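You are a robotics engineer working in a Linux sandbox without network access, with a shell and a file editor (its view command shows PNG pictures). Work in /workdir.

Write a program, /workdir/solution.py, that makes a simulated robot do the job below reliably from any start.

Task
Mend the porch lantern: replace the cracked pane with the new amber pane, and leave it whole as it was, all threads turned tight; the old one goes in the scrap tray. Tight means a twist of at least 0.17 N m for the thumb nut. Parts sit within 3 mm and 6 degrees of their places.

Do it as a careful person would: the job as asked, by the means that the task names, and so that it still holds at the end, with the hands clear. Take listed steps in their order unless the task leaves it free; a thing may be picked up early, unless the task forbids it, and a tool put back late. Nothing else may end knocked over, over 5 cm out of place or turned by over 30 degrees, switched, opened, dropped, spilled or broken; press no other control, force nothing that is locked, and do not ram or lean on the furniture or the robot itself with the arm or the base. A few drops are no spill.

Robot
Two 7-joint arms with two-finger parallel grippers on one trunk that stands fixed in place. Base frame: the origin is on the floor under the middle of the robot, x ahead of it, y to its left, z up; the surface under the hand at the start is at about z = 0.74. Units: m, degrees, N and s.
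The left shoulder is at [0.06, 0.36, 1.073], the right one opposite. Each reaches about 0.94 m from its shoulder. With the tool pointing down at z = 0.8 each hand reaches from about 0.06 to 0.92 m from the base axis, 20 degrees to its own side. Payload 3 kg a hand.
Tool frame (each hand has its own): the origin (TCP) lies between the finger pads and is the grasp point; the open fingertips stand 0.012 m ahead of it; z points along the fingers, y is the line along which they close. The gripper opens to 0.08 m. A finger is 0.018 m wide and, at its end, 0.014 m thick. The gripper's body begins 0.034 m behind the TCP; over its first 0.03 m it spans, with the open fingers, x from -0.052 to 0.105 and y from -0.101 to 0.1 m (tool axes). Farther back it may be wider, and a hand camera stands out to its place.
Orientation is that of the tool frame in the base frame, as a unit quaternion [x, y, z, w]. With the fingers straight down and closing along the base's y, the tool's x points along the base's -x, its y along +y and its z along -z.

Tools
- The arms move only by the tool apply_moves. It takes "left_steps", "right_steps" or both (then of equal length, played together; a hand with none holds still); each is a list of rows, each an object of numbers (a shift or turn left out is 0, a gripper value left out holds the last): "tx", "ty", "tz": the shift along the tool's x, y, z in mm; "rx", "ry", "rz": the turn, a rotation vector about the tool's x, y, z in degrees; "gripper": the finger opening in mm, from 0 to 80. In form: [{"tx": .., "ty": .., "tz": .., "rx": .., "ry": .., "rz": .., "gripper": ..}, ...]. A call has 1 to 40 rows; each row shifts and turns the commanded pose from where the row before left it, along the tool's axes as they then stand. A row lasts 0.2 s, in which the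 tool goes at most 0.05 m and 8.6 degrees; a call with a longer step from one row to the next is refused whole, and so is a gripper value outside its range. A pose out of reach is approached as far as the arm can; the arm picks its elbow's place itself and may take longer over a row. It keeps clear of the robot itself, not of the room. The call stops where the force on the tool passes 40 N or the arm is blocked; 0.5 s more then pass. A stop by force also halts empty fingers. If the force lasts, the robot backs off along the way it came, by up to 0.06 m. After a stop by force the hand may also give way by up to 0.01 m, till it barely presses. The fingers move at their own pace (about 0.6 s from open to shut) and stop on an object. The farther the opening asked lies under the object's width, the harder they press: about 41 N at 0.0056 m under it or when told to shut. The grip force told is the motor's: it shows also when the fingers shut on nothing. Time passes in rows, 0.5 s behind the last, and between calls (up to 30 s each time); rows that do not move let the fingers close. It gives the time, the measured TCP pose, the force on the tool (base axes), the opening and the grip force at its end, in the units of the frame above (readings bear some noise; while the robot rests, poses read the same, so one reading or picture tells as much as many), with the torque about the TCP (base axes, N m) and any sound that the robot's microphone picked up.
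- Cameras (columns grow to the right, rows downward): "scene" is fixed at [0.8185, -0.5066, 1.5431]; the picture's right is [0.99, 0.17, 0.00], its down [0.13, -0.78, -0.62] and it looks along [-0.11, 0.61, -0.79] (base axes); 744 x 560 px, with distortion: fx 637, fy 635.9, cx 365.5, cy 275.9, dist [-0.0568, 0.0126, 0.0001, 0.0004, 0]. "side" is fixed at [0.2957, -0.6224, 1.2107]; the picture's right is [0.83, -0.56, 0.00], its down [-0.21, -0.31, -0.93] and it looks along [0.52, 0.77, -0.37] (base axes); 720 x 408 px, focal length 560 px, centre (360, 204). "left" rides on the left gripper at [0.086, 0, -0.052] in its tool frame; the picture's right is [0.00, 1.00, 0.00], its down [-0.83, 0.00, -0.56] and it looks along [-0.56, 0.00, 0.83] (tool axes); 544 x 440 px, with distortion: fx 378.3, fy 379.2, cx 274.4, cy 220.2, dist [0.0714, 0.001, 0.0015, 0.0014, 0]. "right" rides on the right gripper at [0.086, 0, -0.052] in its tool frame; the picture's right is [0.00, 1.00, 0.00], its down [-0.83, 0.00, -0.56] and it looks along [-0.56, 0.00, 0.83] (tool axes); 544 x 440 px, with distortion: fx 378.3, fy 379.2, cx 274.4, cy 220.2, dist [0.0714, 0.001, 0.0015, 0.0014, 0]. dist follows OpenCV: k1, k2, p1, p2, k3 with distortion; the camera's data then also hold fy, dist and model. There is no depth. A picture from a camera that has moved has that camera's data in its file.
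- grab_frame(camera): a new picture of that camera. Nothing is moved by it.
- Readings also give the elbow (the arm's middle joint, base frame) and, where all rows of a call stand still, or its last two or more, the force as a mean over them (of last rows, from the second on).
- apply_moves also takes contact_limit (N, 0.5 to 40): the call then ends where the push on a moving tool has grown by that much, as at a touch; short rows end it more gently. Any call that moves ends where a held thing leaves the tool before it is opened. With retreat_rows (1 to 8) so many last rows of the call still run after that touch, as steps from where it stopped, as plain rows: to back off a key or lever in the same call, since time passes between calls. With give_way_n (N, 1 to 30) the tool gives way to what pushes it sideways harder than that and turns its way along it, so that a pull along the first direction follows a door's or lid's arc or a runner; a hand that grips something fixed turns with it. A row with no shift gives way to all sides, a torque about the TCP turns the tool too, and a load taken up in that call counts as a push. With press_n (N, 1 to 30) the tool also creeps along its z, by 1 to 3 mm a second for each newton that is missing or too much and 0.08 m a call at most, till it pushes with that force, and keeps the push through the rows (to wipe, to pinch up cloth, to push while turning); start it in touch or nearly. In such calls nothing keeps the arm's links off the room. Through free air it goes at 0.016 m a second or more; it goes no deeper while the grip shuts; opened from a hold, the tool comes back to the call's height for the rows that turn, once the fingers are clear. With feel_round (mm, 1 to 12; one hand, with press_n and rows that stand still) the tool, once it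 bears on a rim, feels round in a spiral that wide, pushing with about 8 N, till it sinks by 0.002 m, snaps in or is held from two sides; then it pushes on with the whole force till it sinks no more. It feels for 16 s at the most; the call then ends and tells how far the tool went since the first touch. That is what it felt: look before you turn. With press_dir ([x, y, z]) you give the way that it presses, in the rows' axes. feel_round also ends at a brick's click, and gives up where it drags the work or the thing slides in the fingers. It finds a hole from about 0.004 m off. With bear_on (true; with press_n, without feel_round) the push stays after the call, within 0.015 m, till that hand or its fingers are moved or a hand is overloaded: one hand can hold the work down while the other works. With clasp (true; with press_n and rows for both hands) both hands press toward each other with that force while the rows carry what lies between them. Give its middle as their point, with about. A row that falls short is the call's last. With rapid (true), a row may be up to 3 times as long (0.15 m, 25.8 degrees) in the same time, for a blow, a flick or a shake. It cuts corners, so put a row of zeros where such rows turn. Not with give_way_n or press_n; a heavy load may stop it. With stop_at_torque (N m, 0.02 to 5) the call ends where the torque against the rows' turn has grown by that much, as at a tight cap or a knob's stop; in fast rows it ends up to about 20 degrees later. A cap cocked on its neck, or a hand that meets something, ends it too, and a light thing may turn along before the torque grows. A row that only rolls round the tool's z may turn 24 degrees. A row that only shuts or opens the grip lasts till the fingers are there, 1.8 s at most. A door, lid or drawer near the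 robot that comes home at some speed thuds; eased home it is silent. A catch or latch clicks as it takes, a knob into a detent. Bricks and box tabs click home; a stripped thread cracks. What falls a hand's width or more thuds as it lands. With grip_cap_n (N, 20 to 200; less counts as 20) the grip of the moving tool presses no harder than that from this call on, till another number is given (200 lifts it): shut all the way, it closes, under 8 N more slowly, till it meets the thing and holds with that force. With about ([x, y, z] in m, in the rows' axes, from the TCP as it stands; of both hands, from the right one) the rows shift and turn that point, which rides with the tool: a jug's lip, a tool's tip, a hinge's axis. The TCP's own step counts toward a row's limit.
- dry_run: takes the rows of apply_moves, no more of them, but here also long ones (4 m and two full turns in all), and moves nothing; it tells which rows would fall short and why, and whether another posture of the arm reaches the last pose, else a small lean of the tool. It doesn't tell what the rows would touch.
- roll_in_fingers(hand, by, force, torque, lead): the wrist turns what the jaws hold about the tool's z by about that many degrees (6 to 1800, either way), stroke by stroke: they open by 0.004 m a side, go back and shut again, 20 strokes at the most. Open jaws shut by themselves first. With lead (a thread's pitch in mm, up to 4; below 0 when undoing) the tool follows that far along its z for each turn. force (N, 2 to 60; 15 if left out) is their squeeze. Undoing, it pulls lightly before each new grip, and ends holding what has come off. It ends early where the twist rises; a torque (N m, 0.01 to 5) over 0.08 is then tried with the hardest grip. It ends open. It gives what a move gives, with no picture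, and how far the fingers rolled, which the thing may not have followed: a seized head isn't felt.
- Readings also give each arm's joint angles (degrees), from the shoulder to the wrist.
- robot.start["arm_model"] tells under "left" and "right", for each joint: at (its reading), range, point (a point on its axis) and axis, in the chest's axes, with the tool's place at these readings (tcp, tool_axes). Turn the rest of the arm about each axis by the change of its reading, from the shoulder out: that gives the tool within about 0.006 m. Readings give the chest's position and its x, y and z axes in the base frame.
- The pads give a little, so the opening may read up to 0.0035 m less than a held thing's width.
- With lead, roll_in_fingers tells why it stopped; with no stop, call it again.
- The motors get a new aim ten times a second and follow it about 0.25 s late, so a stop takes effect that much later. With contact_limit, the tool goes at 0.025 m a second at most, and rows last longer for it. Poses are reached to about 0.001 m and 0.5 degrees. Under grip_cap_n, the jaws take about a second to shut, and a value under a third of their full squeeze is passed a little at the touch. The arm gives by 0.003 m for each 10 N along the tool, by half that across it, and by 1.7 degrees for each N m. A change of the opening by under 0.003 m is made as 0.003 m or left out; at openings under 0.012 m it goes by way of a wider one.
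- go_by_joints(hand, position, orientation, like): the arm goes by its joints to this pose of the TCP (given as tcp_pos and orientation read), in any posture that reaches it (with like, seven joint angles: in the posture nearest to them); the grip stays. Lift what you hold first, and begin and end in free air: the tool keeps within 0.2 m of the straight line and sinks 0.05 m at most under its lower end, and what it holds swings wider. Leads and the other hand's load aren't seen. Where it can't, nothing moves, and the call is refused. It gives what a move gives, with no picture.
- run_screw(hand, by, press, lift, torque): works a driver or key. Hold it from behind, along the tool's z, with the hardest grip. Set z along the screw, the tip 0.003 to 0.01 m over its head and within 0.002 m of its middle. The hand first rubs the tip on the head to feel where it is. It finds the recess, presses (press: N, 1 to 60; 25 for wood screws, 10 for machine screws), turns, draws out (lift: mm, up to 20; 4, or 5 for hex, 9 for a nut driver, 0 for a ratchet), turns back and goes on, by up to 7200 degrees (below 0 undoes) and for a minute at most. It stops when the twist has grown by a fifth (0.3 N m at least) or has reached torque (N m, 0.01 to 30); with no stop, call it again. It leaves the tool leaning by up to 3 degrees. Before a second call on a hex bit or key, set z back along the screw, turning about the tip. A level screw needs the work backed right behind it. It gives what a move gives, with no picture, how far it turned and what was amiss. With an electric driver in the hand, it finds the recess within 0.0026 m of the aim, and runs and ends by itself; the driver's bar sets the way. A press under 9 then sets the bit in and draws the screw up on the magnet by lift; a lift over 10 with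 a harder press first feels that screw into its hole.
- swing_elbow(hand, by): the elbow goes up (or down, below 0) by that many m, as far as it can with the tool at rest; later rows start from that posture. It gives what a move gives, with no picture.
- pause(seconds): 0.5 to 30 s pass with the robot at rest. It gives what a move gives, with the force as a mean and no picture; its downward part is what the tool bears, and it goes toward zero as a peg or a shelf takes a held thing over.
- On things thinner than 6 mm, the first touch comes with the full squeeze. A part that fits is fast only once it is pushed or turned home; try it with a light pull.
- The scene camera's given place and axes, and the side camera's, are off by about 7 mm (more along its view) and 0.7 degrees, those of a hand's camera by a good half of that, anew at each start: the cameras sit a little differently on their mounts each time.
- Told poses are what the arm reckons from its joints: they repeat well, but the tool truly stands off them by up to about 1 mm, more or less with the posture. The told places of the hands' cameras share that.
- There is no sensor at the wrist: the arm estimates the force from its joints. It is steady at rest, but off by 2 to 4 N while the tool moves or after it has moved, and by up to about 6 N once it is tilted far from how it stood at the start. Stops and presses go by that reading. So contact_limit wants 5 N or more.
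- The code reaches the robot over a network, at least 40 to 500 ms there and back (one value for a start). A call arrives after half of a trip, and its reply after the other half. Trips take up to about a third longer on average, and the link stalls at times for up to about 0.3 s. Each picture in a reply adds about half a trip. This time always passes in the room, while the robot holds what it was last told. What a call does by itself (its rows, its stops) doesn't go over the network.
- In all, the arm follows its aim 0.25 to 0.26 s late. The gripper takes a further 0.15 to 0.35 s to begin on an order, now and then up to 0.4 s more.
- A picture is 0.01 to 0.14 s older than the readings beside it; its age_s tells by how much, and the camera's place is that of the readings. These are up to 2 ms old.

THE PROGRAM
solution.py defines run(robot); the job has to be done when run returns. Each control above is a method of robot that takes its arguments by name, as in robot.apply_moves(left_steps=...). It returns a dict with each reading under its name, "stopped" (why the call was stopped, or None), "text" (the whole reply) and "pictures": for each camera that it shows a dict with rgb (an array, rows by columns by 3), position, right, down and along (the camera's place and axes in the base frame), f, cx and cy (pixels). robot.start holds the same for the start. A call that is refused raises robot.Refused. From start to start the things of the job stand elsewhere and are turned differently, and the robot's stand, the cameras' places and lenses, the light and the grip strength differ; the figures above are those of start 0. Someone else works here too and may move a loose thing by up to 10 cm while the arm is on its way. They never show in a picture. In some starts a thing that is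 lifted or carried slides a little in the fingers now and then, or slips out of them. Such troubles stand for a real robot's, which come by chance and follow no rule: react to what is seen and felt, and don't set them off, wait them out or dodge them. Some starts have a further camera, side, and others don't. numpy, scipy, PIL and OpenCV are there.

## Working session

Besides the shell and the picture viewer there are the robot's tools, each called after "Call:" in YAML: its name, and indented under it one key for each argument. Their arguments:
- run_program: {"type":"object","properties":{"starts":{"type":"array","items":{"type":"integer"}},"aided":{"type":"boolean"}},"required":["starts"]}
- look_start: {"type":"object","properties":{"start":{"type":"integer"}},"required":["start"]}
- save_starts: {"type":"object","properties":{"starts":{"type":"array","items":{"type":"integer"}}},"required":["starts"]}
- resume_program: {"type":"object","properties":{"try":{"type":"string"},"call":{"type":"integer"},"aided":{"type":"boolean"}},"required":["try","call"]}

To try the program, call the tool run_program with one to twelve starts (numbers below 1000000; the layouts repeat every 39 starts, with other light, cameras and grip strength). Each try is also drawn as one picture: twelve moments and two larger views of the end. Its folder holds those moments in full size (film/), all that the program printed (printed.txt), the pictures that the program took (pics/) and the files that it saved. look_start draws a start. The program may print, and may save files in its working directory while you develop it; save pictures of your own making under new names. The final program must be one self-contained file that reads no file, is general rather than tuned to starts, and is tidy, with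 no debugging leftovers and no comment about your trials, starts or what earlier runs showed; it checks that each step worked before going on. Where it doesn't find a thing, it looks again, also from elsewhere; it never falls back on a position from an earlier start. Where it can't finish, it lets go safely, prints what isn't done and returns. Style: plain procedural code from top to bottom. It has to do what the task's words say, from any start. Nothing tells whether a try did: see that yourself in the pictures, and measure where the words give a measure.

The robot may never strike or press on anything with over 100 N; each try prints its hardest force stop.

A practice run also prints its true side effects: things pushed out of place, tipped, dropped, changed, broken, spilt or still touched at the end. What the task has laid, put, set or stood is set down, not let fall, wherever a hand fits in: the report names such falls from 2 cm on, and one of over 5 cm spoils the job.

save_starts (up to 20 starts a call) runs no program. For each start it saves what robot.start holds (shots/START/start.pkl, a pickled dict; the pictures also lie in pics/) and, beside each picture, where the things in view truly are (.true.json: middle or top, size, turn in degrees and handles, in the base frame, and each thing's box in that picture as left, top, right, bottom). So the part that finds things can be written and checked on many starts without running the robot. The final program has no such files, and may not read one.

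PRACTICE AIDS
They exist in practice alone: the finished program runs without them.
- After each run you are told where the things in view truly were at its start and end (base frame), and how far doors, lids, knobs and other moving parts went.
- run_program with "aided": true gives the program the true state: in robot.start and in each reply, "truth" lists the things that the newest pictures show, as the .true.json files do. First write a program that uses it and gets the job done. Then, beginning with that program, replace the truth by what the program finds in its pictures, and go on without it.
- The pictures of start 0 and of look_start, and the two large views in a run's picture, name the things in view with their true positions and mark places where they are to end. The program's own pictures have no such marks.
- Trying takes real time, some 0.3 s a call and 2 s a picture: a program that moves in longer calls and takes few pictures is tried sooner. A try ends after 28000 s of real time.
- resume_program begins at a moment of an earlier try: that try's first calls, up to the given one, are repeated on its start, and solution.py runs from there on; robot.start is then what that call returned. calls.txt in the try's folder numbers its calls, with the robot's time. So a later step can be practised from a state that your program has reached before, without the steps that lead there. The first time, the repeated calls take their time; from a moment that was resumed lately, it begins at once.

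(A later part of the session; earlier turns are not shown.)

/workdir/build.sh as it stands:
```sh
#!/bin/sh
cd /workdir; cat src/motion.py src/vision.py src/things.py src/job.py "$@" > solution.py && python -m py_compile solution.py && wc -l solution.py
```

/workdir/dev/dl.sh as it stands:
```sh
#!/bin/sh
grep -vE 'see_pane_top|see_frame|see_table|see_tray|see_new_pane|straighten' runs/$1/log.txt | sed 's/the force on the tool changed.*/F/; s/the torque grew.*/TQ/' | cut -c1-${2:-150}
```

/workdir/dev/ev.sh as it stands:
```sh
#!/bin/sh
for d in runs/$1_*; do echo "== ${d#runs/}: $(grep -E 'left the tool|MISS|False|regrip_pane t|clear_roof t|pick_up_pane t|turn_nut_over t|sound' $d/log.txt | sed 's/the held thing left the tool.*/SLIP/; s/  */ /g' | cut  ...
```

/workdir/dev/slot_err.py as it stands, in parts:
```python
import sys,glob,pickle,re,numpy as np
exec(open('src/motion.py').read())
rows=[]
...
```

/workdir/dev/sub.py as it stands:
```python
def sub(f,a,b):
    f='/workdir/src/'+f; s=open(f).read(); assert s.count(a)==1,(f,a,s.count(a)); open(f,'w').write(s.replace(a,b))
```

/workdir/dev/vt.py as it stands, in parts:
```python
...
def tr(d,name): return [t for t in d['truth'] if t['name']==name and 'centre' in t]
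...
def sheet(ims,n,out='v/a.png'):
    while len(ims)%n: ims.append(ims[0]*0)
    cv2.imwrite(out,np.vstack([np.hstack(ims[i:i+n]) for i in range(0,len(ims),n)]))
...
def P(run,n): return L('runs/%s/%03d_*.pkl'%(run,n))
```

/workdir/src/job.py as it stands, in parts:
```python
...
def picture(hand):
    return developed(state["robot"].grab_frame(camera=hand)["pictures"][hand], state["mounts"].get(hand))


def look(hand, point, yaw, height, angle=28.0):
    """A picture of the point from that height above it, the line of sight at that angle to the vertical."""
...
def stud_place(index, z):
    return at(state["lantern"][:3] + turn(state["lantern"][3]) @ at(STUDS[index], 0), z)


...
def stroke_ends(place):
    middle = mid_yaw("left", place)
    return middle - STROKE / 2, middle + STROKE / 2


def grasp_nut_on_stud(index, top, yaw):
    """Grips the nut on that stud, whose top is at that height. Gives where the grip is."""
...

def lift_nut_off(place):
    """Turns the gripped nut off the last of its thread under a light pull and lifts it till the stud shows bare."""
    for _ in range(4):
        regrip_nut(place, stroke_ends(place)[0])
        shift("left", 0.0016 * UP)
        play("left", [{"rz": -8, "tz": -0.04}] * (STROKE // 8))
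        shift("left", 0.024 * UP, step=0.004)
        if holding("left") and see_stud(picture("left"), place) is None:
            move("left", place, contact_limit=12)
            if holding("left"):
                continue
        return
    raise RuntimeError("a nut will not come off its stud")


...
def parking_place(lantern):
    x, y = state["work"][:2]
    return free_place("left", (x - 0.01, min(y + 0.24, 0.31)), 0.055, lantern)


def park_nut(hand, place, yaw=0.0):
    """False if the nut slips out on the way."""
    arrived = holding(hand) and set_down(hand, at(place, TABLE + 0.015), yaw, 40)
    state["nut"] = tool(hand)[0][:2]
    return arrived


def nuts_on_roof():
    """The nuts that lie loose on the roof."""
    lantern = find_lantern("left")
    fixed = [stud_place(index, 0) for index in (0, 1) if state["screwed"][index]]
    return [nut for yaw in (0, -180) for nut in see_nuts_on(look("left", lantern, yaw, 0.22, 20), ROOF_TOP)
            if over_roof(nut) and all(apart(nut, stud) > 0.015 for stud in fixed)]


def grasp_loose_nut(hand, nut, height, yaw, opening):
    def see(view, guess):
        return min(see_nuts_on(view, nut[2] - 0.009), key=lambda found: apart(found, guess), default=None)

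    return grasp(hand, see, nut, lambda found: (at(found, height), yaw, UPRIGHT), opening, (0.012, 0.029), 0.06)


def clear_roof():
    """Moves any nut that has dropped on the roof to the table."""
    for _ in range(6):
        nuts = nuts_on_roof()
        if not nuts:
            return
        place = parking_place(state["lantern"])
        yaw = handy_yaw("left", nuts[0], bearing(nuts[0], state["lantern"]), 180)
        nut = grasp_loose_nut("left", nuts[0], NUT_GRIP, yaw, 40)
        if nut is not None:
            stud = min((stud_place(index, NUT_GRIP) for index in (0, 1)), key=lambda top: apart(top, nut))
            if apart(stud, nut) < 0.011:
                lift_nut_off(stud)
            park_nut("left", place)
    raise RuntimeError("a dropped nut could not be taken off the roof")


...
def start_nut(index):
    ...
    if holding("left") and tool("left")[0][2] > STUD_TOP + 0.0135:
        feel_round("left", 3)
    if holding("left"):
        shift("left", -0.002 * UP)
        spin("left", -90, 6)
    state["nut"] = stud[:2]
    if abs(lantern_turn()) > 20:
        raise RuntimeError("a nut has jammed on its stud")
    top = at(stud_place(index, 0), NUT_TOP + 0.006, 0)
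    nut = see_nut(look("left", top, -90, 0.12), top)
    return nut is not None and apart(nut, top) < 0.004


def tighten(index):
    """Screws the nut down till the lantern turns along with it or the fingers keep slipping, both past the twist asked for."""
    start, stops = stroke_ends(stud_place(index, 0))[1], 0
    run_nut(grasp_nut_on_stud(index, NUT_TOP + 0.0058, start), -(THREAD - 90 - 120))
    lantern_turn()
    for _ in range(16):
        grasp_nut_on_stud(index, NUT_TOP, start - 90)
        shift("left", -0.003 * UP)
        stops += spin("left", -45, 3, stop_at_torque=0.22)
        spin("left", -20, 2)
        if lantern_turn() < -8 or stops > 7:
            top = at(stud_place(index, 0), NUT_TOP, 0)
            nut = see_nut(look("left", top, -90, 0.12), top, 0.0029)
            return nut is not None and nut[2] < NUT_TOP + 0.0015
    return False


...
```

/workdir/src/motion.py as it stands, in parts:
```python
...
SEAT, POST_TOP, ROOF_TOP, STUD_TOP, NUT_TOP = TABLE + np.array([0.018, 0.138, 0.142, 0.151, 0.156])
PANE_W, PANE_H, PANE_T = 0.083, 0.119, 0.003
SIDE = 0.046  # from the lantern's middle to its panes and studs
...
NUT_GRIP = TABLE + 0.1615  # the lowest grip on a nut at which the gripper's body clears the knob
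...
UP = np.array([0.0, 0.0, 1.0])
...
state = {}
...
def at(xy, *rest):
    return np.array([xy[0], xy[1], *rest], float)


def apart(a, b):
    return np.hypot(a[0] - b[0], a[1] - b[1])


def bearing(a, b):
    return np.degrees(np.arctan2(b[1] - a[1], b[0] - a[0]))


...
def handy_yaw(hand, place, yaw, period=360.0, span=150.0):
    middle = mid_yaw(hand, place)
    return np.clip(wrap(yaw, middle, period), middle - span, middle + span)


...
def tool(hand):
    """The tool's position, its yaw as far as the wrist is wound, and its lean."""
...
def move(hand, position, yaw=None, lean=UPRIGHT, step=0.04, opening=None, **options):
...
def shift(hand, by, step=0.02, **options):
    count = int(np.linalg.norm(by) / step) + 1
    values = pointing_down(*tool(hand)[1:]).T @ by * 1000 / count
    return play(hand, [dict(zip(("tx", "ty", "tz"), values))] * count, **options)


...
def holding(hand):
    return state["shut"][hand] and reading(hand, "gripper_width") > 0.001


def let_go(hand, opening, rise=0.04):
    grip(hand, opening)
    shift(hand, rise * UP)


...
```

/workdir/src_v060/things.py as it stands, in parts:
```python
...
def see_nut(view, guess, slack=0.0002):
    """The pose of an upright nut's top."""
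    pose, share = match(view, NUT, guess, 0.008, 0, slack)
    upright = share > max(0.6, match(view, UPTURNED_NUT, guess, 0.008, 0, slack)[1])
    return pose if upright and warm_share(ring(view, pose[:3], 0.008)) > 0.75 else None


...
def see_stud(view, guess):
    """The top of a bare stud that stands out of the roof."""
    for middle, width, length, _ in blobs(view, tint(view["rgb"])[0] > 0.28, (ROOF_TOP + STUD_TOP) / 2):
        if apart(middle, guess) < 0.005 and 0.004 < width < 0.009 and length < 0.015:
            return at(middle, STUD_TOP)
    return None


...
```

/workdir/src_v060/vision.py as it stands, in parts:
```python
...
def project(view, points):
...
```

Call:
run_program:
  starts: [83,84,85,86,87,88,89,90,91,92,93,94]
  aided: true

```text
start 83: the program ran to its end; ended at 1371 s after 710 calls; force stops 0; side effects: none; picture: runs/061_start83/film.png
truly, at the start (base frame, m): amber pane middle [0.755, 0.154, 0.807], turned 2.0 degrees; amber pane middle [0.678, -0.001, 0.817], turned 0.0 degrees; amber pane middle [0.678, 0.091, 0.817], turned -180.0 degrees; lantern roof middle [0.678, 0.045, 0.905], turned -90.0 degrees; thumb nut middle [0.632, 0.091, 0.889], turned -90.0 degrees; thumb nut middle [0.724, -0.001, 0.889], turned -90.0 degrees; cracked pane middle [0.632, 0.045, 0.817], turned -90.0 degrees; scrap tray top [0.708, -0.19, 0.744], turned -90.0 degrees; lantern frame middle [0.678, 0.045, 0.815], turned -90.0 degrees; pane stand middle [0.755, 0.157, 0.755], turned 2.0 degrees; pine blank middle [0.698, 0.333, 0.749], turned 0.0 degrees; scrap tray middle [0.708, -0.19, 0.752], turned -90.0 degrees; aluminum fence middle [0.698, 0.417, 0.766], turned 0.0 degrees; stop peg middle [0.658, 0.468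, 0.767], turned -90.0 degrees; peg holder middle [0.698, 0.44, 0.75], turned -90.0 degrees
truly, at the end (base frame, m): amber pane middle [0.632, 0.047, 0.817], turned 90.0 degrees; amber pane middle [0.678, 0.094, 0.817], turned -180.0 degrees; lantern roof middle [0.678, 0.047, 0.905], turned -90.0 degrees; thumb nut middle [0.632, 0.094, 0.889], turned 115.0 degrees; thumb nut middle [0.724, 0.002, 0.889], turned 72.0 degrees; cracked pane middle [0.725, -0.191, 0.745], turned 90.0 degrees; scrap tray top [0.708, -0.19, 0.744], turned -90.0 degrees
The lantern is mended.
clock 1370.8 pics 114 cpu 88

start 84: the program ran to its end; ended at 1249 s after 727 calls; force stops 0; side effects: none; picture: runs/061_start84/film.png
truly, at the start (base frame, m): amber pane middle [0.831, 0.263, 0.807], turned 2.0 degrees; amber pane middle [0.778, 0.049, 0.817], turned 0.0 degrees; amber pane middle [0.778, 0.141, 0.817], turned -180.0 degrees; lantern roof middle [0.778, 0.095, 0.905], turned -90.0 degrees; thumb nut middle [0.732, 0.141, 0.889], turned -90.0 degrees; thumb nut middle [0.824, 0.049, 0.889], turned -90.0 degrees; cracked pane middle [0.732, 0.095, 0.817], turned -90.0 degrees; scrap tray top [0.808, -0.14, 0.744], turned -90.0 degrees; scrap tray middle [0.808, -0.14, 0.752], turned -90.0 degrees; lantern frame middle [0.778, 0.095, 0.815], turned -90.0 degrees
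truly, at the end (base frame, m): amber pane middle [0.733, 0.094, 0.817], turned 90.0 degrees; lantern roof middle [0.779, 0.095, 0.905], turned -90.0 degrees; thumb nut middle [0.733, 0.141, 0.889], turned 60.0 degrees; thumb nut middle [0.825, 0.049, 0.889], turned 51.0 degrees; cracked pane middle [0.825, -0.141, 0.745], turned 90.0 degrees; scrap tray top [0.808, -0.14, 0.744], turned -90.0 degrees
The lantern is mended.
clock 1249.0 pics 119 cpu 96

start 85: the program ran to its end; ended at 522 s after 270 calls; force stops 0; side effects: lantern frame was pushed out of place; picture: runs/061_start85/film.png
truly, at the start (base frame, m): amber pane middle [0.766, 0.242, 0.807], turned 3.0 degrees; amber pane middle [0.678, -0.001, 0.817], turned 0.0 degrees; amber pane middle [0.678, 0.091, 0.817], turned -180.0 degrees; lantern roof middle [0.678, 0.045, 0.905], turned -90.0 degrees; thumb nut middle [0.632, 0.091, 0.889], turned -90.0 degrees; thumb nut middle [0.724, -0.001, 0.889], turned -90.0 degrees; cracked pane middle [0.632, 0.045, 0.817], turned -90.0 degrees; scrap tray top [0.708, -0.19, 0.744], turned -90.0 degrees; pine blank middle [0.698, 0.333, 0.749], turned 0.0 degrees; aluminum fence middle [0.698, 0.417, 0.766], turned 0.0 degrees; stop peg middle [0.658, 0.468, 0.767], turned -90.0 degrees; peg holder middle [0.698, 0.44, 0.75], turned -90.0 degrees; scrap tray middle [0.708, -0.19, 0.752], turned -90.0 degrees; pane stand middle [0.766, 0.245, 0.755], turned 3.0 degrees; star knob middle [0.57, 0.545, 0.752], turned 90.0 degrees; lantern frame middle [0.678, 0.045, 0.815], turned -90.0 degrees
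truly, at the end (base frame, m): amber pane middle [0.766, 0.242, 0.807], turned 3.0 degrees; amber pane middle [0.388, 0.046, 0.817], turned 41.0 degrees; amber pane middle [0.392, 0.112, 0.817], turned 131.0 degrees; lantern roof middle [0.358, 0.082, 0.905], turned -49.0 degrees; thumb nut middle [0.434, 0.266, 0.747], turned 178.0 degrees; thumb nut middle [0.429, 0.068, 0.893], turned -83.0 degrees; cracked pane middle [0.323, 0.05, 0.817], turned -49.0 degrees; scrap tray top [0.708, -0.19, 0.744], turned -90.0 degrees; star knob middle [0.57, 0.545, 0.752], turned 90.0 degrees; stop peg middle [0.658, 0.468, 0.767], turned -90.0 degrees
Stopped, as the fingers have lost the nut on its stud. Not done: take nuts off, take roof off, scrap old pane, fit new pane, put roof on, put nuts on, put lantern back
clock 522.2 pics 49 cpu 45

start 86: the program ran to its end; ended at 1309 s after 739 calls; force stops 0; side effects: none; picture: runs/061_start86/film.png
truly, at the start (base frame, m): amber pane middle [0.652, 0.191, 0.807], turned -16.0 degrees; amber pane middle [0.678, -0.051, 0.817], turned 0.0 degrees; amber pane middle [0.678, 0.041, 0.817], turned -180.0 degrees; lantern roof middle [0.678, -0.005, 0.905], turned -90.0 degrees; thumb nut middle [0.632, 0.041, 0.889], turned -90.0 degrees; thumb nut middle [0.724, -0.051, 0.889], turned -90.0 degrees; cracked pane middle [0.632, -0.005, 0.817], turned -90.0 degrees; scrap tray top [0.708, -0.24, 0.744], turned -90.0 degrees; pane stand middle [0.653, 0.194, 0.755], turned -16.0 degrees; aluminum fence middle [0.698, 0.367, 0.766], turned 0.0 degrees; pine blank middle [0.698, 0.283, 0.749], turned 0.0 degrees; stop peg middle [0.658, 0.418, 0.767], turned -90.0 degrees; peg holder middle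 [0.698, 0.39, 0.75], turned -90.0 degrees; star knob middle [0.57, 0.495, 0.752], turned 90.0 degrees; stop peg middle [0.738, 0.418, 0.767], turned -90.0 degrees; scrap tray middle [0.708, -0.24, 0.752], turned -90.0 degrees
truly, at the end (base frame, m): amber pane middle [0.633, -0.006, 0.817], turned 90.0 degrees; amber pane middle [0.68, -0.052, 0.817], turned 0.0 degrees; lantern roof middle [0.68, -0.006, 0.905], turned -90.0 degrees; thumb nut middle [0.633, 0.04, 0.889], turned 117.0 degrees; thumb nut middle [0.725, -0.052, 0.889], turned 43.0 degrees; cracked pane middle [0.725, -0.242, 0.745], turned 90.0 degrees; scrap tray top [0.708, -0.24, 0.744], turned -90.0 degrees; star knob middle [0.57, 0.495, 0.752], turned 90.0 degrees
The lantern is mended.
clock 1308.5 pics 114 cpu 91

start 87: the program ran to its end; ended at 1369 s after 740 calls; force stops 0; side effects: none; picture: runs/061_start87/film.png
truly, at the start (base frame, m): amber pane middle [0.727, 0.18, 0.807], turned 26.0 degrees; amber pane middle [0.678, -0.001, 0.817], turned 0.0 degrees; amber pane middle [0.724, 0.045, 0.817], turned 90.0 degrees; amber pane middle [0.678, 0.091, 0.817], turned -180.0 degrees; lantern roof middle [0.678, 0.045, 0.905], turned -90.0 degrees; thumb nut middle [0.632, 0.091, 0.889], turned -90.0 degrees; thumb nut middle [0.724, -0.001, 0.889], turned -90.0 degrees; cracked pane middle [0.632, 0.045, 0.817], turned -90.0 degrees; scrap tray top [0.708, -0.19, 0.744], turned -90.0 degrees; pane stand middle [0.725, 0.182, 0.755], turned 26.0 degrees; lantern frame middle [0.678, 0.045, 0.815], turned -90.0 degrees; pine blank middle [0.698, 0.333, 0.749], turned 0.0 degrees; scrap tray middle [0.708, -0.19, 0.752], turned -90.0 degrees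; aluminum fence middle [0.698, 0.417, 0.766], turned 0.0 degrees; stop peg middle [0.658, 0.468, 0.767], turned -90.0 degrees
truly, at the end (base frame, m): amber pane middle [0.631, 0.045, 0.817], turned 90.0 degrees; amber pane middle [0.678, -0.002, 0.817], turned 0.0 degrees; amber pane middle [0.724, 0.045, 0.817], turned 90.0 degrees; lantern roof middle [0.678, 0.045, 0.905], turned -90.0 degrees; thumb nut middle [0.631, 0.091, 0.889], turned 72.0 degrees; thumb nut middle [0.723, -0.001, 0.889], turned 68.0 degrees; cracked pane middle [0.725, -0.192, 0.745], turned 90.0 degrees; scrap tray top [0.708, -0.19, 0.744], turned -90.0 degrees; star knob middle [0.57, 0.545, 0.752], turned 90.0 degrees; stop peg middle [0.658, 0.468, 0.767], turned -90.0 degrees
The lantern is mended.
clock 1368.5 pics 120 cpu 90

start 88: the program ran to its end; ended at 1340 s after 765 calls; force stops 0; side effects: none; picture: runs/061_start88/film.png
truly, at the start (base frame, m): amber pane middle [0.828, 0.26, 0.807], turned 1.0 degrees; amber pane middle [0.778, 0.049, 0.817], turned 0.0 degrees; amber pane middle [0.778, 0.141, 0.817], turned -180.0 degrees; lantern roof middle [0.778, 0.095, 0.905], turned -90.0 degrees; thumb nut middle [0.732, 0.141, 0.889], turned -90.0 degrees; thumb nut middle [0.824, 0.049, 0.889], turned -90.0 degrees; cracked pane middle [0.732, 0.095, 0.817], turned -90.0 degrees; scrap tray top [0.808, -0.14, 0.744], turned -90.0 degrees; scrap tray middle [0.808, -0.14, 0.752], turned -90.0 degrees
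truly, at the end (base frame, m): amber pane middle [0.732, 0.094, 0.817], turned 90.0 degrees; amber pane middle [0.777, 0.141, 0.817], turned -180.0 degrees; lantern roof middle [0.778, 0.094, 0.905], turned -90.0 degrees; thumb nut middle [0.732, 0.141, 0.889], turned 134.0 degrees; thumb nut middle [0.824, 0.049, 0.889], turned 66.0 degrees; cracked pane middle [0.825, -0.142, 0.745], turned 90.0 degrees; scrap tray top [0.808, -0.14, 0.744], turned -90.0 degrees; star knob middle [0.67, 0.595, 0.752], turned 90.0 degrees
The lantern is mended.
clock 1340.2 pics 127 cpu 94

start 89: the program ran to its end; ended at 492 s after 260 calls; force stops 0; side effects: lantern frame was pushed out of place; picture: runs/061_start89/film.png
truly, at the start (base frame, m): amber pane middle [0.801, 0.171, 0.807], turned -28.0 degrees; amber pane middle [0.678, -0.001, 0.817], turned 0.0 degrees; amber pane middle [0.724, 0.045, 0.817], turned 90.0 degrees; amber pane middle [0.678, 0.091, 0.817], turned -180.0 degrees; lantern roof middle [0.678, 0.045, 0.905], turned -90.0 degrees; thumb nut middle [0.632, 0.091, 0.889], turned -90.0 degrees; thumb nut middle [0.724, -0.001, 0.889], turned -90.0 degrees; cracked pane middle [0.632, 0.045, 0.817], turned -90.0 degrees; scrap tray top [0.708, -0.19, 0.744], turned -90.0 degrees; pine blank middle [0.698, 0.333, 0.749], turned 0.0 degrees; aluminum fence middle [0.698, 0.417, 0.766], turned 0.0 degrees; lantern frame middle [0.678, 0.045, 0.815], turned -90.0 degrees; pane stand middle [0.802, 0.174, 0.755], turned -28.0 degrees; stop peg middle [0.658, 0.468, 0.767], turned -90.0 degrees; scrap tray middle [0.708, -0.19, 0.752], turned -90.0 degrees; peg holder middle [0.698, 0.44, 0.75], turned -90.0 degrees
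truly, at the end (base frame, m): amber pane middle [0.801, 0.171, 0.807], turned -28.0 degrees; amber pane middle [0.471, 0.056, 0.817], turned 176.0 degrees; amber pane middle [0.422, 0.013, 0.817], turned -94.0 degrees; lantern roof middle [0.468, 0.01, 0.905], turned 86.0 degrees; thumb nut middle [0.435, 0.274, 0.747], turned 159.0 degrees; thumb nut middle [0.425, 0.059, 0.895], turned -116.0 degrees; cracked pane middle [0.514, 0.007, 0.817], turned 86.0 degrees; scrap tray top [0.708, -0.19, 0.744], turned -90.0 degrees; star knob middle [0.57, 0.545, 0.752], turned 90.0 degrees; stop peg middle [0.658, 0.468, 0.767], turned -90.0 degrees
Stopped, as the fingers have lost the nut on its stud. Not done: take nuts off, take roof off, scrap old pane, fit new pane, put roof on, put nuts on, put lantern back
clock 492.0 pics 48 cpu 43

start 90: the program ran to its end; ended at 1540 s after 811 calls; force stops 0; side effects: none; picture: runs/061_start90/film.png
truly, at the start (base frame, m): amber pane middle [0.712, 0.105, 0.807], turned -2.0 degrees; amber pane middle [0.728, -0.101, 0.817], turned 0.0 degrees; amber pane middle [0.728, -0.009, 0.817], turned -180.0 degrees; lantern roof middle [0.728, -0.055, 0.905], turned -90.0 degrees; thumb nut middle [0.682, -0.009, 0.889], turned -90.0 degrees; thumb nut middle [0.774, -0.101, 0.889], turned -90.0 degrees; cracked pane middle [0.682, -0.055, 0.817], turned -90.0 degrees; scrap tray top [0.758, -0.29, 0.744], turned -90.0 degrees; pane stand middle [0.712, 0.108, 0.755], turned -2.0 degrees; pine blank middle [0.748, 0.233, 0.749], turned 0.0 degrees; aluminum fence middle [0.748, 0.317, 0.766], turned 0.0 degrees; stop peg middle [0.708, 0.368, 0.767], turned -90.0 degrees; lantern frame middle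 [0.728, -0.055, 0.815], turned -90.0 degrees; scrap tray middle [0.758, -0.29, 0.752], turned -90.0 degrees; peg holder middle [0.748, 0.34, 0.75], turned -90.0 degrees; star knob middle [0.62, 0.445, 0.752], turned 90.0 degrees
truly, at the end (base frame, m): amber pane middle [0.683, -0.054, 0.817], turned 90.0 degrees; amber pane middle [0.73, -0.1, 0.817], turned 0.0 degrees; lantern roof middle [0.73, -0.053, 0.905], turned -89.0 degrees; thumb nut middle [0.683, -0.008, 0.889], turned -172.0 degrees; thumb nut middle [0.776, -0.099, 0.889], turned 52.0 degrees; cracked pane middle [0.776, -0.291, 0.745], turned 90.0 degrees; scrap tray top [0.758, -0.29, 0.744], turned -90.0 degrees; star knob middle [0.62, 0.445, 0.752], turned 90.0 degrees
The lantern is mended.
clock 1540.2 pics 138 cpu 98

start 91: the program ran to its end; ended at 1403 s after 749 calls; force stops 0; side effects: none; picture: runs/061_start91/film.png
truly, at the start (base frame, m): amber pane middle [0.676, 0.179, 0.807], turned -28.0 degrees; amber pane middle [0.728, -0.001, 0.817], turned 0.0 degrees; amber pane middle [0.728, 0.091, 0.817], turned -180.0 degrees; lantern roof middle [0.728, 0.045, 0.905], turned -90.0 degrees; thumb nut middle [0.682, 0.091, 0.889], turned -90.0 degrees; thumb nut middle [0.774, -0.001, 0.889], turned -90.0 degrees; cracked pane middle [0.682, 0.045, 0.817], turned -90.0 degrees; scrap tray top [0.758, -0.19, 0.744], turned -90.0 degrees; pane stand middle [0.678, 0.181, 0.755], turned -28.0 degrees; lantern frame middle [0.728, 0.045, 0.815], turned -90.0 degrees; scrap tray middle [0.758, -0.19, 0.752], turned -90.0 degrees
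truly, at the end (base frame, m): amber pane middle [0.682, 0.044, 0.817], turned 91.0 degrees; amber pane middle [0.729, -0.002, 0.817], turned 1.0 degrees; lantern roof middle [0.729, 0.044, 0.905], turned -89.0 degrees; thumb nut middle [0.682, 0.09, 0.889], turned -111.0 degrees; thumb nut middle [0.775, -0.001, 0.889], turned 59.0 degrees; cracked pane middle [0.776, -0.19, 0.745], turned 90.0 degrees; scrap tray top [0.758, -0.19, 0.744], turned -90.0 degrees
The lantern is mended.
clock 1403.2 pics 126 cpu 94

start 92: the program ran to its end; ended at 1277 s after 732 calls; force stops 0; side effects: none; picture: runs/061_start92/film.png
truly, at the start (base frame, m): amber pane middle [0.754, 0.197, 0.807], turned 10.0 degrees; amber pane middle [0.678, -0.001, 0.817], turned 0.0 degrees; amber pane middle [0.678, 0.091, 0.817], turned -180.0 degrees; lantern roof middle [0.678, 0.045, 0.905], turned -90.0 degrees; thumb nut middle [0.632, 0.091, 0.889], turned -90.0 degrees; thumb nut middle [0.724, -0.001, 0.889], turned -90.0 degrees; cracked pane middle [0.632, 0.045, 0.817], turned -90.0 degrees; scrap tray top [0.708, -0.19, 0.744], turned -90.0 degrees; pine blank middle [0.698, 0.333, 0.749], turned 0.0 degrees; aluminum fence middle [0.698, 0.417, 0.766], turned 0.0 degrees; stop peg middle [0.658, 0.468, 0.767], turned -90.0 degrees; pane stand middle [0.754, 0.2, 0.755], turned 10.0 degrees; lantern frame middle [0.678, 0.045, 0.815], turned -90.0 degrees; peg holder middle [0.698, 0.44, 0.75], turned -90.0 degrees; scrap tray middle [0.708, -0.19, 0.752], turned -90.0 degrees; stop peg middle [0.738, 0.468, 0.767], turned -90.0 degrees
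truly, at the end (base frame, m): amber pane middle [0.633, 0.046, 0.817], turned 91.0 degrees; amber pane middle [0.68, 0.0, 0.817], turned 1.0 degrees; lantern roof middle [0.679, 0.046, 0.905], turned -90.0 degrees; thumb nut middle [0.633, 0.092, 0.889], turned 80.0 degrees; thumb nut middle [0.725, 0.001, 0.889], turned 99.0 degrees; cracked pane middle [0.725, -0.19, 0.745], turned 90.0 degrees; scrap tray top [0.708, -0.19, 0.744], turned -90.0 degrees; star knob middle [0.57, 0.545, 0.752], turned 90.0 degrees; stop peg middle [0.658, 0.468, 0.767], turned -90.0 degrees
The lantern is mended.
clock 1277.3 pics 114 cpu 90

start 93: the program ran to its end; ended at 1562 s after 810 calls; force stops 0; side effects: none; picture: runs/061_start93/film.png
truly, at the start (base frame, m): amber pane middle [0.677, 0.212, 0.807], turned -2.0 degrees; amber pane middle [0.678, -0.001, 0.817], turned 0.0 degrees; amber pane middle [0.678, 0.091, 0.817], turned -180.0 degrees; lantern roof middle [0.678, 0.045, 0.905], turned -90.0 degrees; thumb nut middle [0.632, 0.091, 0.889], turned -90.0 degrees; thumb nut middle [0.724, -0.001, 0.889], turned -90.0 degrees; cracked pane middle [0.632, 0.045, 0.817], turned -90.0 degrees; scrap tray top [0.708, -0.19, 0.744], turned -90.0 degrees; scrap tray middle [0.708, -0.19, 0.752], turned -90.0 degrees; pane stand middle [0.678, 0.215, 0.755], turned -2.0 degrees; aluminum fence middle [0.698, 0.417, 0.766], turned 0.0 degrees; pine blank middle [0.698, 0.333, 0.749], turned 0.0 degrees; stop peg middle [0.658, 0.468, 0.767], turned -90.0 degrees; peg holder middle [0.698, 0.44, 0.75], turned -90.0 degrees; lantern frame middle [0.678, 0.045, 0.815], turned -90.0 degrees; stop peg middle [0.738, 0.468, 0.767], turned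 -90.0 degrees
truly, at the end (base frame, m): amber pane middle [0.631, 0.045, 0.817], turned 90.0 degrees; lantern roof middle [0.678, 0.045, 0.905], turned -90.0 degrees; thumb nut middle [0.632, 0.092, 0.889], turned 71.0 degrees; thumb nut middle [0.723, 0.0, 0.889], turned 72.0 degrees; cracked pane middle [0.725, -0.189, 0.745], turned 90.0 degrees; scrap tray top [0.708, -0.19, 0.744], turned -90.0 degrees; star knob middle [0.57, 0.545, 0.752], turned 90.0 degrees; stop peg middle [0.658, 0.468, 0.767], turned -90.0 degrees
The lantern is mended.
clock 1561.8 pics 129 cpu 99

start 94: the program ran to its end; ended at 1414 s after 758 calls; force stops 0; side effects: none; picture: runs/061_start94/film.png
truly, at the start (base frame, m): amber pane middle [0.594, 0.219, 0.807], turned 4.0 degrees; amber pane middle [0.678, -0.001, 0.817], turned 0.0 degrees; amber pane middle [0.678, 0.091, 0.817], turned -180.0 degrees; lantern roof middle [0.678, 0.045, 0.905], turned -90.0 degrees; thumb nut middle [0.632, 0.091, 0.889], turned -90.0 degrees; thumb nut middle [0.724, -0.001, 0.889], turned -90.0 degrees; cracked pane middle [0.632, 0.045, 0.817], turned -90.0 degrees; scrap tray top [0.708, -0.19, 0.744], turned -90.0 degrees; scrap tray middle [0.708, -0.19, 0.752], turned -90.0 degrees; pane stand middle [0.593, 0.222, 0.755], turned 4.0 degrees; lantern frame middle [0.678, 0.045, 0.815], turned -90.0 degrees; lantern leaflet middle [0.931, -0.035, 0.873], turned -94.0 degrees
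truly, at the end (base frame, m): amber pane middle [0.631, 0.045, 0.817], turned 90.0 degrees; amber pane middle [0.677, 0.092, 0.817], turned 180.0 degrees; lantern roof middle [0.678, 0.046, 0.905], turned -90.0 degrees; thumb nut middle [0.632, 0.091, 0.889], turned 121.0 degrees; thumb nut middle [0.723, -0.001, 0.889], turned 52.0 degrees; cracked pane middle [0.725, -0.192, 0.745], turned 90.0 degrees; scrap tray top [0.708, -0.19, 0.744], turned -90.0 degrees
The lantern is mended.
clock 1414.2 pics 122 cpu 95
```

```bash
cd /workdir && sh dev/ev.sh 061; for r in 85 89; do echo "--- $r"; sh dev/dl.sh 061_start$r 140 | sed -n '/take_nuts_off/,$p' | tail -32; done
```

```text
== 061_start83: 
== 061_start84:  grasp MISS t705 [0.4623 -0.1091 0.8279] w0.0635;
== 061_start85:  ! t461 l [0.3945 0.0683 0.9289] y58 w0.0 SLIP; > clear_roof t461;
== 061_start86: 
== 061_start87:  ! t335 l [0.4861 -0.0206 0.9203] y57 w0.0 SLIP; > clear_roof t335; ! t386 l [0.4355 0.2468 0.9582] y4 w0.0 SLIP; set_down #43 False;
== 061_start88:  grasp MISS t977 [0.5334 0.3120 0.8148] w0.0437;
== 061_start89:  ! t445 l [0.3991 0.0687 0.9286] y59 w0.0 SLIP; > clear_roof t445;
== 061_start90:  ! t1038 l [0.4833 0.1898 0.8606] y-44 w0.0 SLIP; start_nut #94 False; > clear_roof t1038; ! t1092 l [0.5054 0.0230 0.9594] y10 w0.0 SLIP; start_nut #102 False; > clear_roof t1092;
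== 061_start91:  grasp MISS t716 [0.4164 -0.1601 0.8275] w0.0644; ! t1085 l [0.4842 0.2640 0.9187] y-50 w0.0 SLIP; start_nut #101 False; > clear_roof t1085;
== 061_start92: 
== 061_start93:  ! t672 l [0.5745 0.0304 1.0288] y-89 w0.0 SLIP; pane_is_seated #63 False; > fetch_pane t684 [0.5745 0.0304 1.0288] False; > pick_up_pane t708 [0.5745 0.0304 1.0288] False; > find_loose_pane t719 [0.5745 0.0304 1.0288] False;
== 061_start94:  grasp MISS t1065 [0.4332 0.2655 0.8158] w0.0438;
--- 85
  grasp ok t229 [0.4883 -0.0227 0.9012] w0.0216
  > run_nut t229 [0.4881 -0.0224 0.9015] 1960
  run_nut #37 [0.4881 -0.0224 0.9035]
  > lift_nut_off t290 [0.4881 -0.0224 0.9035]
   see_stud #38 [0.4872 -0.0239 0.8910]
  ! t321 l [0.4329 0.2654 0.7557] y0 w0.0231 F
 set_down #38 True
 see_roof #39 [0.4408 0.0226 0.8780 -179.4] q0.94 T:roof d[-1.2, -0.4] z0.905 y91 t0
 free_place #40 [0.3724 0.2229]
 > unscrew t334 1
  see_nut #41 [0.3946 0.0680 0.8960 29.3] q0.65 T:nut d[-0.4, -0.0] z0.889 y91 t0
  grasp ok t348 [0.3945 0.0680 0.9016] w0.0229
  spin 60 of 60 Tz 0.110 > 0.000 Fz 13.2
  > lantern_turn t352
   see_roof #42 [0.4406 0.0223 0.8781 -179.3] q0.96 T:roof d[-0.4, -0.7] z0.905 y91 t0
  lantern_turn #42 0.1068
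  see_nut #43 [0.3945 0.0677 0.8960 30.7] q0.52 T:nut d[-0.5, -0.3] z0.889 y151 t0
  grasp ok t384 [0.3943 0.0680 0.9011] w0.0216
  > run_nut t384 [0.3945 0.0677 0.9015] 1960
  run_nut #43 [0.3945 0.0677 0.9035]
  > lift_nut_off t445 [0.3945 0.0677 0.9035]
   ! t461 l [0.3945 0.0683 0.9289] y58 w0.0 the held thing left the tool; the commanded pose is 
 > clear_roof t461
  see_roof #44 [0.4411 0.0229 0.8782 -179.2] q0.95 T:roof d[-0.9, -0.1] z0.905 y91 t0
  see_nuts_on #45 ([0.4036 0.0659 0.8910])
  see_nuts_on #46 ([0.4054 0.0652 0.8910])
  free_place #47 [0.3724 0.2249]
  see_nuts_on #48 ([0.4046 0.0643 0.8910])
  grasp ok t488 [0.4043 0.0639 0.9018] w0.0238
  > lift_nut_off t488 [0.3944 0.0682 0.9015]
   see_stud #49 None
> withdraw t513
--- 89
  see_nut #37 [0.4913 -0.0216 0.8960 19.5] q0.42 T:nut d[1.3, -0.6] z0.889 y150 t0
  grasp ok t227 [0.4911 -0.0215 0.9015] w0.0214
  > run_nut t227 [0.4913 -0.0216 0.9015] 1960
  run_nut #37 [0.4913 -0.0216 0.9035]
  > lift_nut_off t287 [0.4913 -0.0216 0.9035]
   see_stud #38 [0.4925 -0.0223 0.8910]
  ! t317 l [0.4346 0.2651 0.7665] y-0 w0.0235 F
 set_down #38 True
 see_roof #39 [0.4459 0.0236 0.8778 -179.0] q0.93 T:roof d[0.9, -0.4] z0.905 y91 t0
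 free_place #40 [0.3881 0.2188]
 > unscrew t328 1
  see_nut #41 [0.3996 0.0685 0.8960 40.3] q0.73 T:nut d[1.6, -0.5] z0.889 y91 t0
  grasp ok t341 [0.3992 0.0682 0.9020] w0.0228
  spin 60 of 60 Tz 0.020 > 0.030 Fz 8.2
  > lantern_turn t345
   see_roof #42 [0.4458 0.0235 0.8780 -178.9] q0.95 T:roof d[0.8, -0.5] z0.905 y91 t0
  lantern_turn #42 0.007979
  see_nut #43 [0.3993 0.0686 0.8960 39.3] q0.75 T:nut d[1.3, -0.4] z0.889 y151 t0
  grasp ok t367 [0.3987 0.0682 0.9020] w0.0214
  > run_nut t367 [0.3993 0.0686 0.9015] 1960
  run_nut #43 [0.3993 0.0686 0.9035]
  > lift_nut_off t428 [0.3993 0.0686 0.9035]
   ! t445 l [0.3991 0.0687 0.9286] y59 w0.0 the held thing left the tool; the commanded pose is 
 > clear_roof t445
  see_roof #44 [0.4469 0.0243 0.8780 -178.4] q0.91 T:roof d[0.9, -0.7] z0.905 y92 t0
  see_nuts_on #45 ([0.4006 0.0709 0.8910])
  see_nuts_on #46 ([0.3965 0.0703 0.8910])
  free_place #47 [0.3861 0.2188]
  see_nuts_on #48 ([0.4032 0.0652 0.8910])
  grasp ok t475 [0.4030 0.0646 0.9013] w0.0228
  > lift_nut_off t475 [0.3995 0.0690 0.9015]
> withdraw t480
```

```bash
cd /workdir && cat > /tmp/a.py <<'E'
exec(open('dev/vt.py').read())
ims=[]
for run,ns in (('061_start85',(45,46,48,49)),('061_start89',(45,46,48,48))):
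    for n in ns:
        v,d,h=P(run,n); ts=[t for t in tr(d,'thumb nut') if t['centre'][2]>0.8]
        print(run,n,[(t['centre'],t['tilt'],round(t['yaw'])) for t in ts],[ (t['centre'],round(t['yaw'])) for t in tr(d,'lantern roof')])
        c=project(v,np.array(ts[0]['centre']) if ts else np.array([0.4,0.067,0.89])).astype(int)
        im=np.clip(255*(np.clip(v['rgb'],0,255)/255)**0.75,0,255).astype(np.uint8)[:,:,::-1]
        im=cv2.copyMakeBorder(im,80,80,80,80,0)[c[1]:c[1]+160,c[0]:c[0]+160]
        ims.append(cv2.resize(im,(320,320),interpolation=cv2.INTER_CUBIC))
sheet(ims,4)
E
python /tmp/a.py; tail -22 runs/061_start89/calls.txt | cut -c1-170
```

```text
061_start85 45 [([0.404, 0.066, 0.892], 54, -122)] [([0.442, 0.023, 0.905], 91)]
061_start85 46 [([0.404, 0.066, 0.892], 54, -122)] [([0.442, 0.023, 0.905], 91)]
061_start85 48 [([0.404, 0.066, 0.892], 54, -122)] [([0.442, 0.023, 0.905], 91)]
061_start85 49 [([0.39, 0.062, 0.918], 89, 56)] [([0.437, 0.007, 0.905], 94)]
061_start89 45 [([0.399, 0.069, 0.895], 0, -101)] [([0.446, 0.025, 0.905], 92)]
061_start89 46 [([0.399, 0.069, 0.895], 0, -101)] [([0.446, 0.025, 0.905], 92)]
061_start89 48 [([0.399, 0.069, 0.895], 0, -101)] [([0.446, 0.025, 0.905], 92)]
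061_start89 48 [([0.399, 0.069, 0.895], 0, -101)] [([0.446, 0.025, 0.905], 92)]
239 460.9 s grab_frame
240 461.8 s apply_moves
241 463.1 s go_by_joints
242 465.9 s apply_moves
243 466.0 s grab_frame
244 467.7 s apply_moves
245 468.5 s apply_moves
246 469.3 s apply_moves
247 470.1 s apply_moves
248 470.8 s apply_moves
249 471.6 s apply_moves
250 473.8 s apply_moves
251 475.0 s apply_moves
252 476.2 s apply_moves
253 478.5 s apply_moves
254 479.3 s apply_moves
255 480.5 s apply_moves
256 481.4 s apply_moves
257 488.2 s apply_moves
258 489.0 s apply_moves
259 491.2 s go_by_joints
260 492.0 s apply_moves
```

View /workdir/v/a.png

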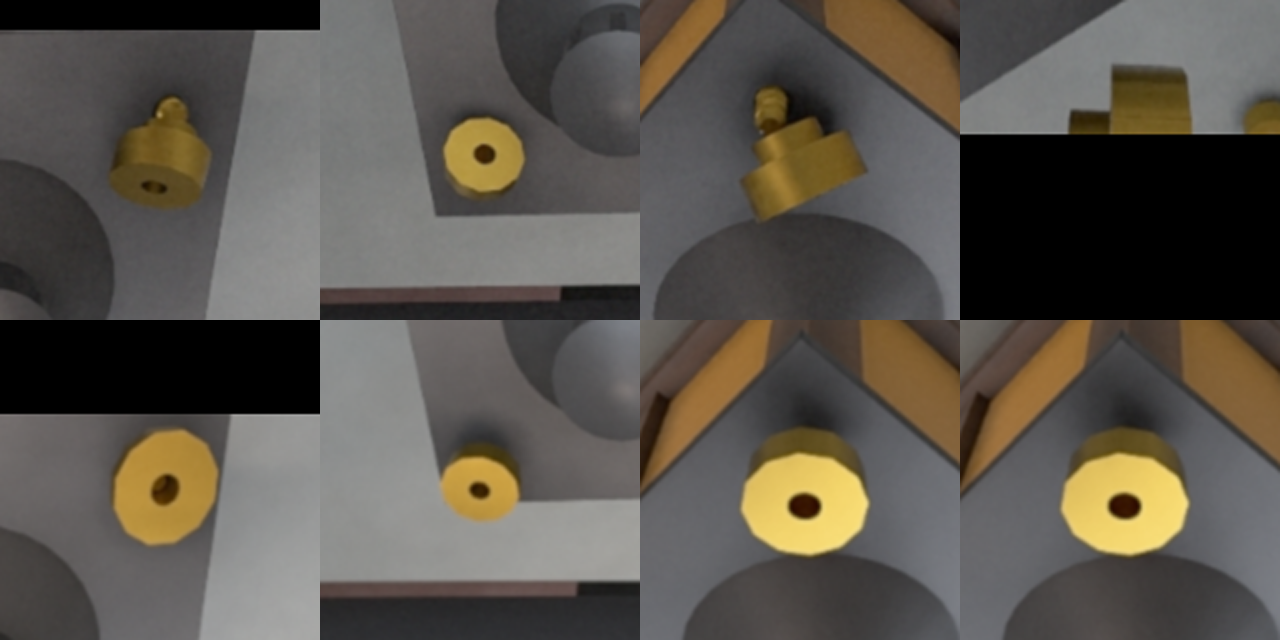

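```bash
cd /workdir && cat > /tmp/e.py <<'E'
exec(open('dev/sub.py').read())
sub('job.py','''def lift_nut_off(place):
    """Turns the gripped nut off the last of its thread under a light pull and lifts it till the stud shows bare."""
''','''def raise_nut(stud):
    """Lifts the gripped nut till the stud shows bare. If it does not, lowers the nut again and gives False."""
    here = tool("left")[0]
    shift("left", 0.024 * UP, step=0.004)
    if not holding("left") or see_stud(picture("left"), stud) is not None:
        return True
    move("left", here, contact_limit=12)
    return not holding("left")


def lift_nut_off(place):
    """Turns the gripped nut off the last of its thread under a light pull."""
''')
sub('job.py','''        shift("left", 0.024 * UP, step=0.004)
        if holding("left") and see_stud(picture("left"), place) is None:
            move("left", place, contact_limit=12)
            if holding("left"):
                continue
        return
''','''        if raise_nut(place):
            return
''')
sub('job.py','''def clear_roof():
    """Moves any nut that has dropped on the roof to the table."""
    for _ in range(6):
        nuts = nuts_on_roof()
        if not nuts:
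            return
        place = parking_place(state["lantern"])
        yaw = handy_yaw("left", nuts[0], bearing(nuts[0], state["lantern"]), 180)
        nut = grasp_loose_nut("left", nuts[0], NUT_GRIP, yaw, 40)
        if nut is not None:
            stud = min((stud_place(index, NUT_GRIP) for index in (0, 1)), key=lambda top: apart(top, nut))
            if apart(stud, nut) < 0.011:
                lift_nut_off(stud)
            park_nut("left", place)
    raise RuntimeError("a dropped nut could not be taken off the roof")
''','''def sits_on_stud(index):
    """True if a nut stands upright at the top of that stud's thread."""
    top = at(stud_place(index, 0), LOOSE_NUT_TOP, 0)
    nut = see_nut(look("left", top, -90, 0.12), top)
    return nut is not None and apart(nut, top) < 0.004


def clear_roof():
    """Moves any nut that has dropped on the roof, or back on its stud, to the table."""
    for aside, rise in ((0, 0), (0, 0.0025), (0, 0), (35, 0.0025), (-35, 0.0025), (70, 0), (-70, 0), (0, 0)):
        nuts = nuts_on_roof()
        if not nuts:
            return
        nut, place = nuts[0], parking_place(state["lantern"])
        index = np.argmin([apart(stud_place(index, 0), nut) for index in (0, 1)])
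        stud, yaw = stud_place(index, 0), handy_yaw("left", nut, bearing(nut, state["lantern"]) + aside, 180)
        if apart(stud, nut) < 0.011 and sits_on_stud(index):
            lift_nut_off(grasp_nut_on_stud(index, LOOSE_NUT_TOP, stroke_ends(stud)[0]))
        elif grasp_loose_nut("left", nut, NUT_GRIP + rise, yaw, 40) is not None:
            if apart(stud, tool("left")[0]) < 0.007 and not raise_nut(stud):
                let_go("left", 40)
        park_nut("left", place)
    raise RuntimeError("a dropped nut could not be taken off the roof")
''')
sub('job.py','''    top = at(stud_place(index, 0), NUT_TOP + 0.006, 0)
    nut = see_nut(look("left", top, -90, 0.12), top)
    return nut is not None and apart(nut, top) < 0.004


def tighten''','''    return sits_on_stud(index)


def tighten''')
sub('job.py',"grasp_nut_on_stud(index, NUT_TOP + 0.0058, start)","grasp_nut_on_stud(index, LOOSE_NUT_TOP, start)")
sub('motion.py',"PANE_W, PANE_H, PANE_T =","LOOSE_NUT_TOP = NUT_TOP + 0.0059\nPANE_W, PANE_H, PANE_T =")
E
python /tmp/e.py && cat dev/res.py dev/inject.py dev/drop.sh
```

```text
"""res.py RUN PIC 'python body'  -> builds solution.py that restores the state saved with picture PIC and runs the body; prints the call number"""
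import sys,glob,pickle,re,os,numpy as np
run,n,body=sys.argv[1],int(sys.argv[2]),sys.argv[3]
d=pickle.load(open(glob.glob('runs/%s/%03d_*.pkl'%(run,n))[0],'rb'))
calls=[l.split() for l in open('runs/%s/calls.txt'%run)]
g=[c for c in calls if len(c)>3 and c[3]=='grab_frame']
first=pickle.load(open(sorted(glob.glob('runs/%s/[0-9]*.pkl'%run))[0],'rb'))
c=min(g,key=lambda c:abs(float(c[1])-d['clock']-0.2))
np.set_printoptions(precision=8)
src='''

from numpy import array
def run(robot):
    state.clear()
    state.update(%r)
    state.update(robot=robot, now=robot.pause(seconds=0.5))
    try:
%s
        print("ok")
    except (RuntimeError, robot.Refused) as trouble:
        print("Stopped", trouble)
'''%(d.get('state',{}),'\n'.join('        '+l for l in body.split('\n')))
open('/tmp/res_body.py','w').write(src)
os.system('./build.sh /tmp/res_body.py dev/wrap.py '+' '.join(sys.argv[4:]))
print('call',c[:2],'clock',d['clock'])


# ---- development: open the fingers once at a chosen point of a pane's way, to practise the recovery ----
_play2=play
def play(hand,rows,**o):
    f=sys._getframe(1); names=[]
    while f: names.append(f.f_code.co_name); f=f.f_back
    names=[n for n in names if n not in('move','shift','settle','travel','play','w','carry_pane')]
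    for d in DROPS:
        if d[0]==names[0] and holding(hand) and reading(hand,'gripper_width')<0.006 and len(rows)>1:
            d[1]-=1
            if d[1]==0:
                n=max(int(round(d[2]*len(rows))),1); rows=[dict(r) for r in rows[:n]]+[{}]*3; rows[max(n-2,0)]=dict(rows[max(n-2,0)],gripper=25)
                _play2(hand,rows); state['shut'][hand]=False; log('INJECTED DROP',d,_fmt(tool(hand)[0])); return True
    return _play2(hand,rows,**o)
_flp=find_loose_pane
def find_loose_pane(g,c):
    try: return _flp(g,c)
    finally: log('   truth',[(t['name'][:5],t['centre'],t['tilt'],t['foot_top_z']) for t in _D['truth'] or [] if t['name'] in('amber pane','cracked pane') and 'centre' in t and abs(t['centre'][2]-0.817)>0.001])
#!/bin/sh
# drop.sh RUN PIC "DROPS" "body"
echo "DROPS=$3" > /tmp/drops.py; python dev/res.py "$1" "$2" "$4" /tmp/drops.py dev/inject.py
```

```bash
cd /workdir && python dev/res.py 061_start85 44 'clear_roof()
print(state["lantern"])
look("left", at(state["nut"],TABLE),0,0.36)'
```

```text
1626 solution.py
call ['241', '465.4'] clock 465.2
```

Call:
resume_program:
  try: "061_start85"
  call: 241
  aided: true

```text
start 85: the program ran to its end; ended at 526 s after 33 calls; force stops 0; side effects: lantern frame was pushed out of place; picture: runs/062_start85/film.png
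truly, at the start (base frame, m): amber pane middle [0.766, 0.242, 0.807], turned 3.0 degrees; amber pane middle [0.678, -0.001, 0.817], turned 0.0 degrees; amber pane middle [0.678, 0.091, 0.817], turned -180.0 degrees; lantern roof middle [0.678, 0.045, 0.905], turned -90.0 degrees; thumb nut middle [0.632, 0.091, 0.889], turned -90.0 degrees; thumb nut middle [0.724, -0.001, 0.889], turned -90.0 degrees; cracked pane middle [0.632, 0.045, 0.817], turned -90.0 degrees; scrap tray top [0.708, -0.19, 0.744], turned -90.0 degrees; pine blank middle [0.698, 0.333, 0.749], turned 0.0 degrees; aluminum fence middle [0.698, 0.417, 0.766], turned 0.0 degrees; stop peg middle [0.658, 0.468, 0.767], turned -90.0 degrees; peg holder middle [0.698, 0.44, 0.75], turned -90.0 degrees; scrap tray middle [0.708, -0.19, 0.752], turned -90.0 degrees; pane stand middle [0.766, 0.245, 0.755], turned 3.0 degrees; star knob middle [0.57, 0.545, 0.752], turned 90.0 degrees; lantern frame middle [0.678, 0.045, 0.815], turned -90.0 degrees
truly, at the end (base frame, m): amber pane middle [0.766, 0.242, 0.807], turned 3.0 degrees; amber pane middle [0.44, 0.07, 0.817], turned -179.0 degrees; amber pane middle [0.395, 0.022, 0.817], turned -89.0 degrees; amber pane middle [0.443, -0.023, 0.817], turned 1.0 degrees; lantern roof middle [0.442, 0.023, 0.905], turned 91.0 degrees; thumb nut middle [0.434, 0.266, 0.747], turned 178.0 degrees; thumb nut middle [0.365, 0.218, 0.747], turned -85.0 degrees; scrap tray top [0.708, -0.19, 0.744], turned -90.0 degrees; lantern frame middle [0.442, 0.024, 0.815], turned 91.0 degrees
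[ 4.41096960e-01  2.27414908e-02  8.78000000e-01 -1.79134820e+02]
ok
clock 525.5 pics 10 cpu 2
```

```bash
cd /workdir && sh dev/dl.sh 062_start85 120; python dev/res.py 061_start89 44 'clear_roof()
look("left", at(state["nut"],TABLE),0,0.36)'
```

```text
> clear_roof t467
 see_roof #1 [0.4410 0.0232 0.8781 -179.2] q0.96 T:roof d[-1.0, 0.2] z0.905 y91 t0
 see_nuts_on #2 ([0.4033 0.0659 0.8910])
 see_nuts_on #3 ([0.4052 0.0651 0.8910])
 free_place #4 [0.3724 0.2229]
 see_nut #5 None q0.35
 see_nuts_on #6 ([0.4018 0.0659 0.8910])
 grasp ok t493 [0.4020 0.0655 0.9017] w0.024
  ! t507 l [0.3729 0.2225 0.7599] y0 w0.0238 F
 set_down #6 True
 see_roof #7 [0.4411 0.0227 0.8781 -179.1] q0.95 T:roof d[-0.9, -0.3] z0.905 y91 t0
 see_nuts_on #8 ()
 see_nuts_on #9 ()
1625 solution.py
call ['233', '447.6'] clock 447.5
```

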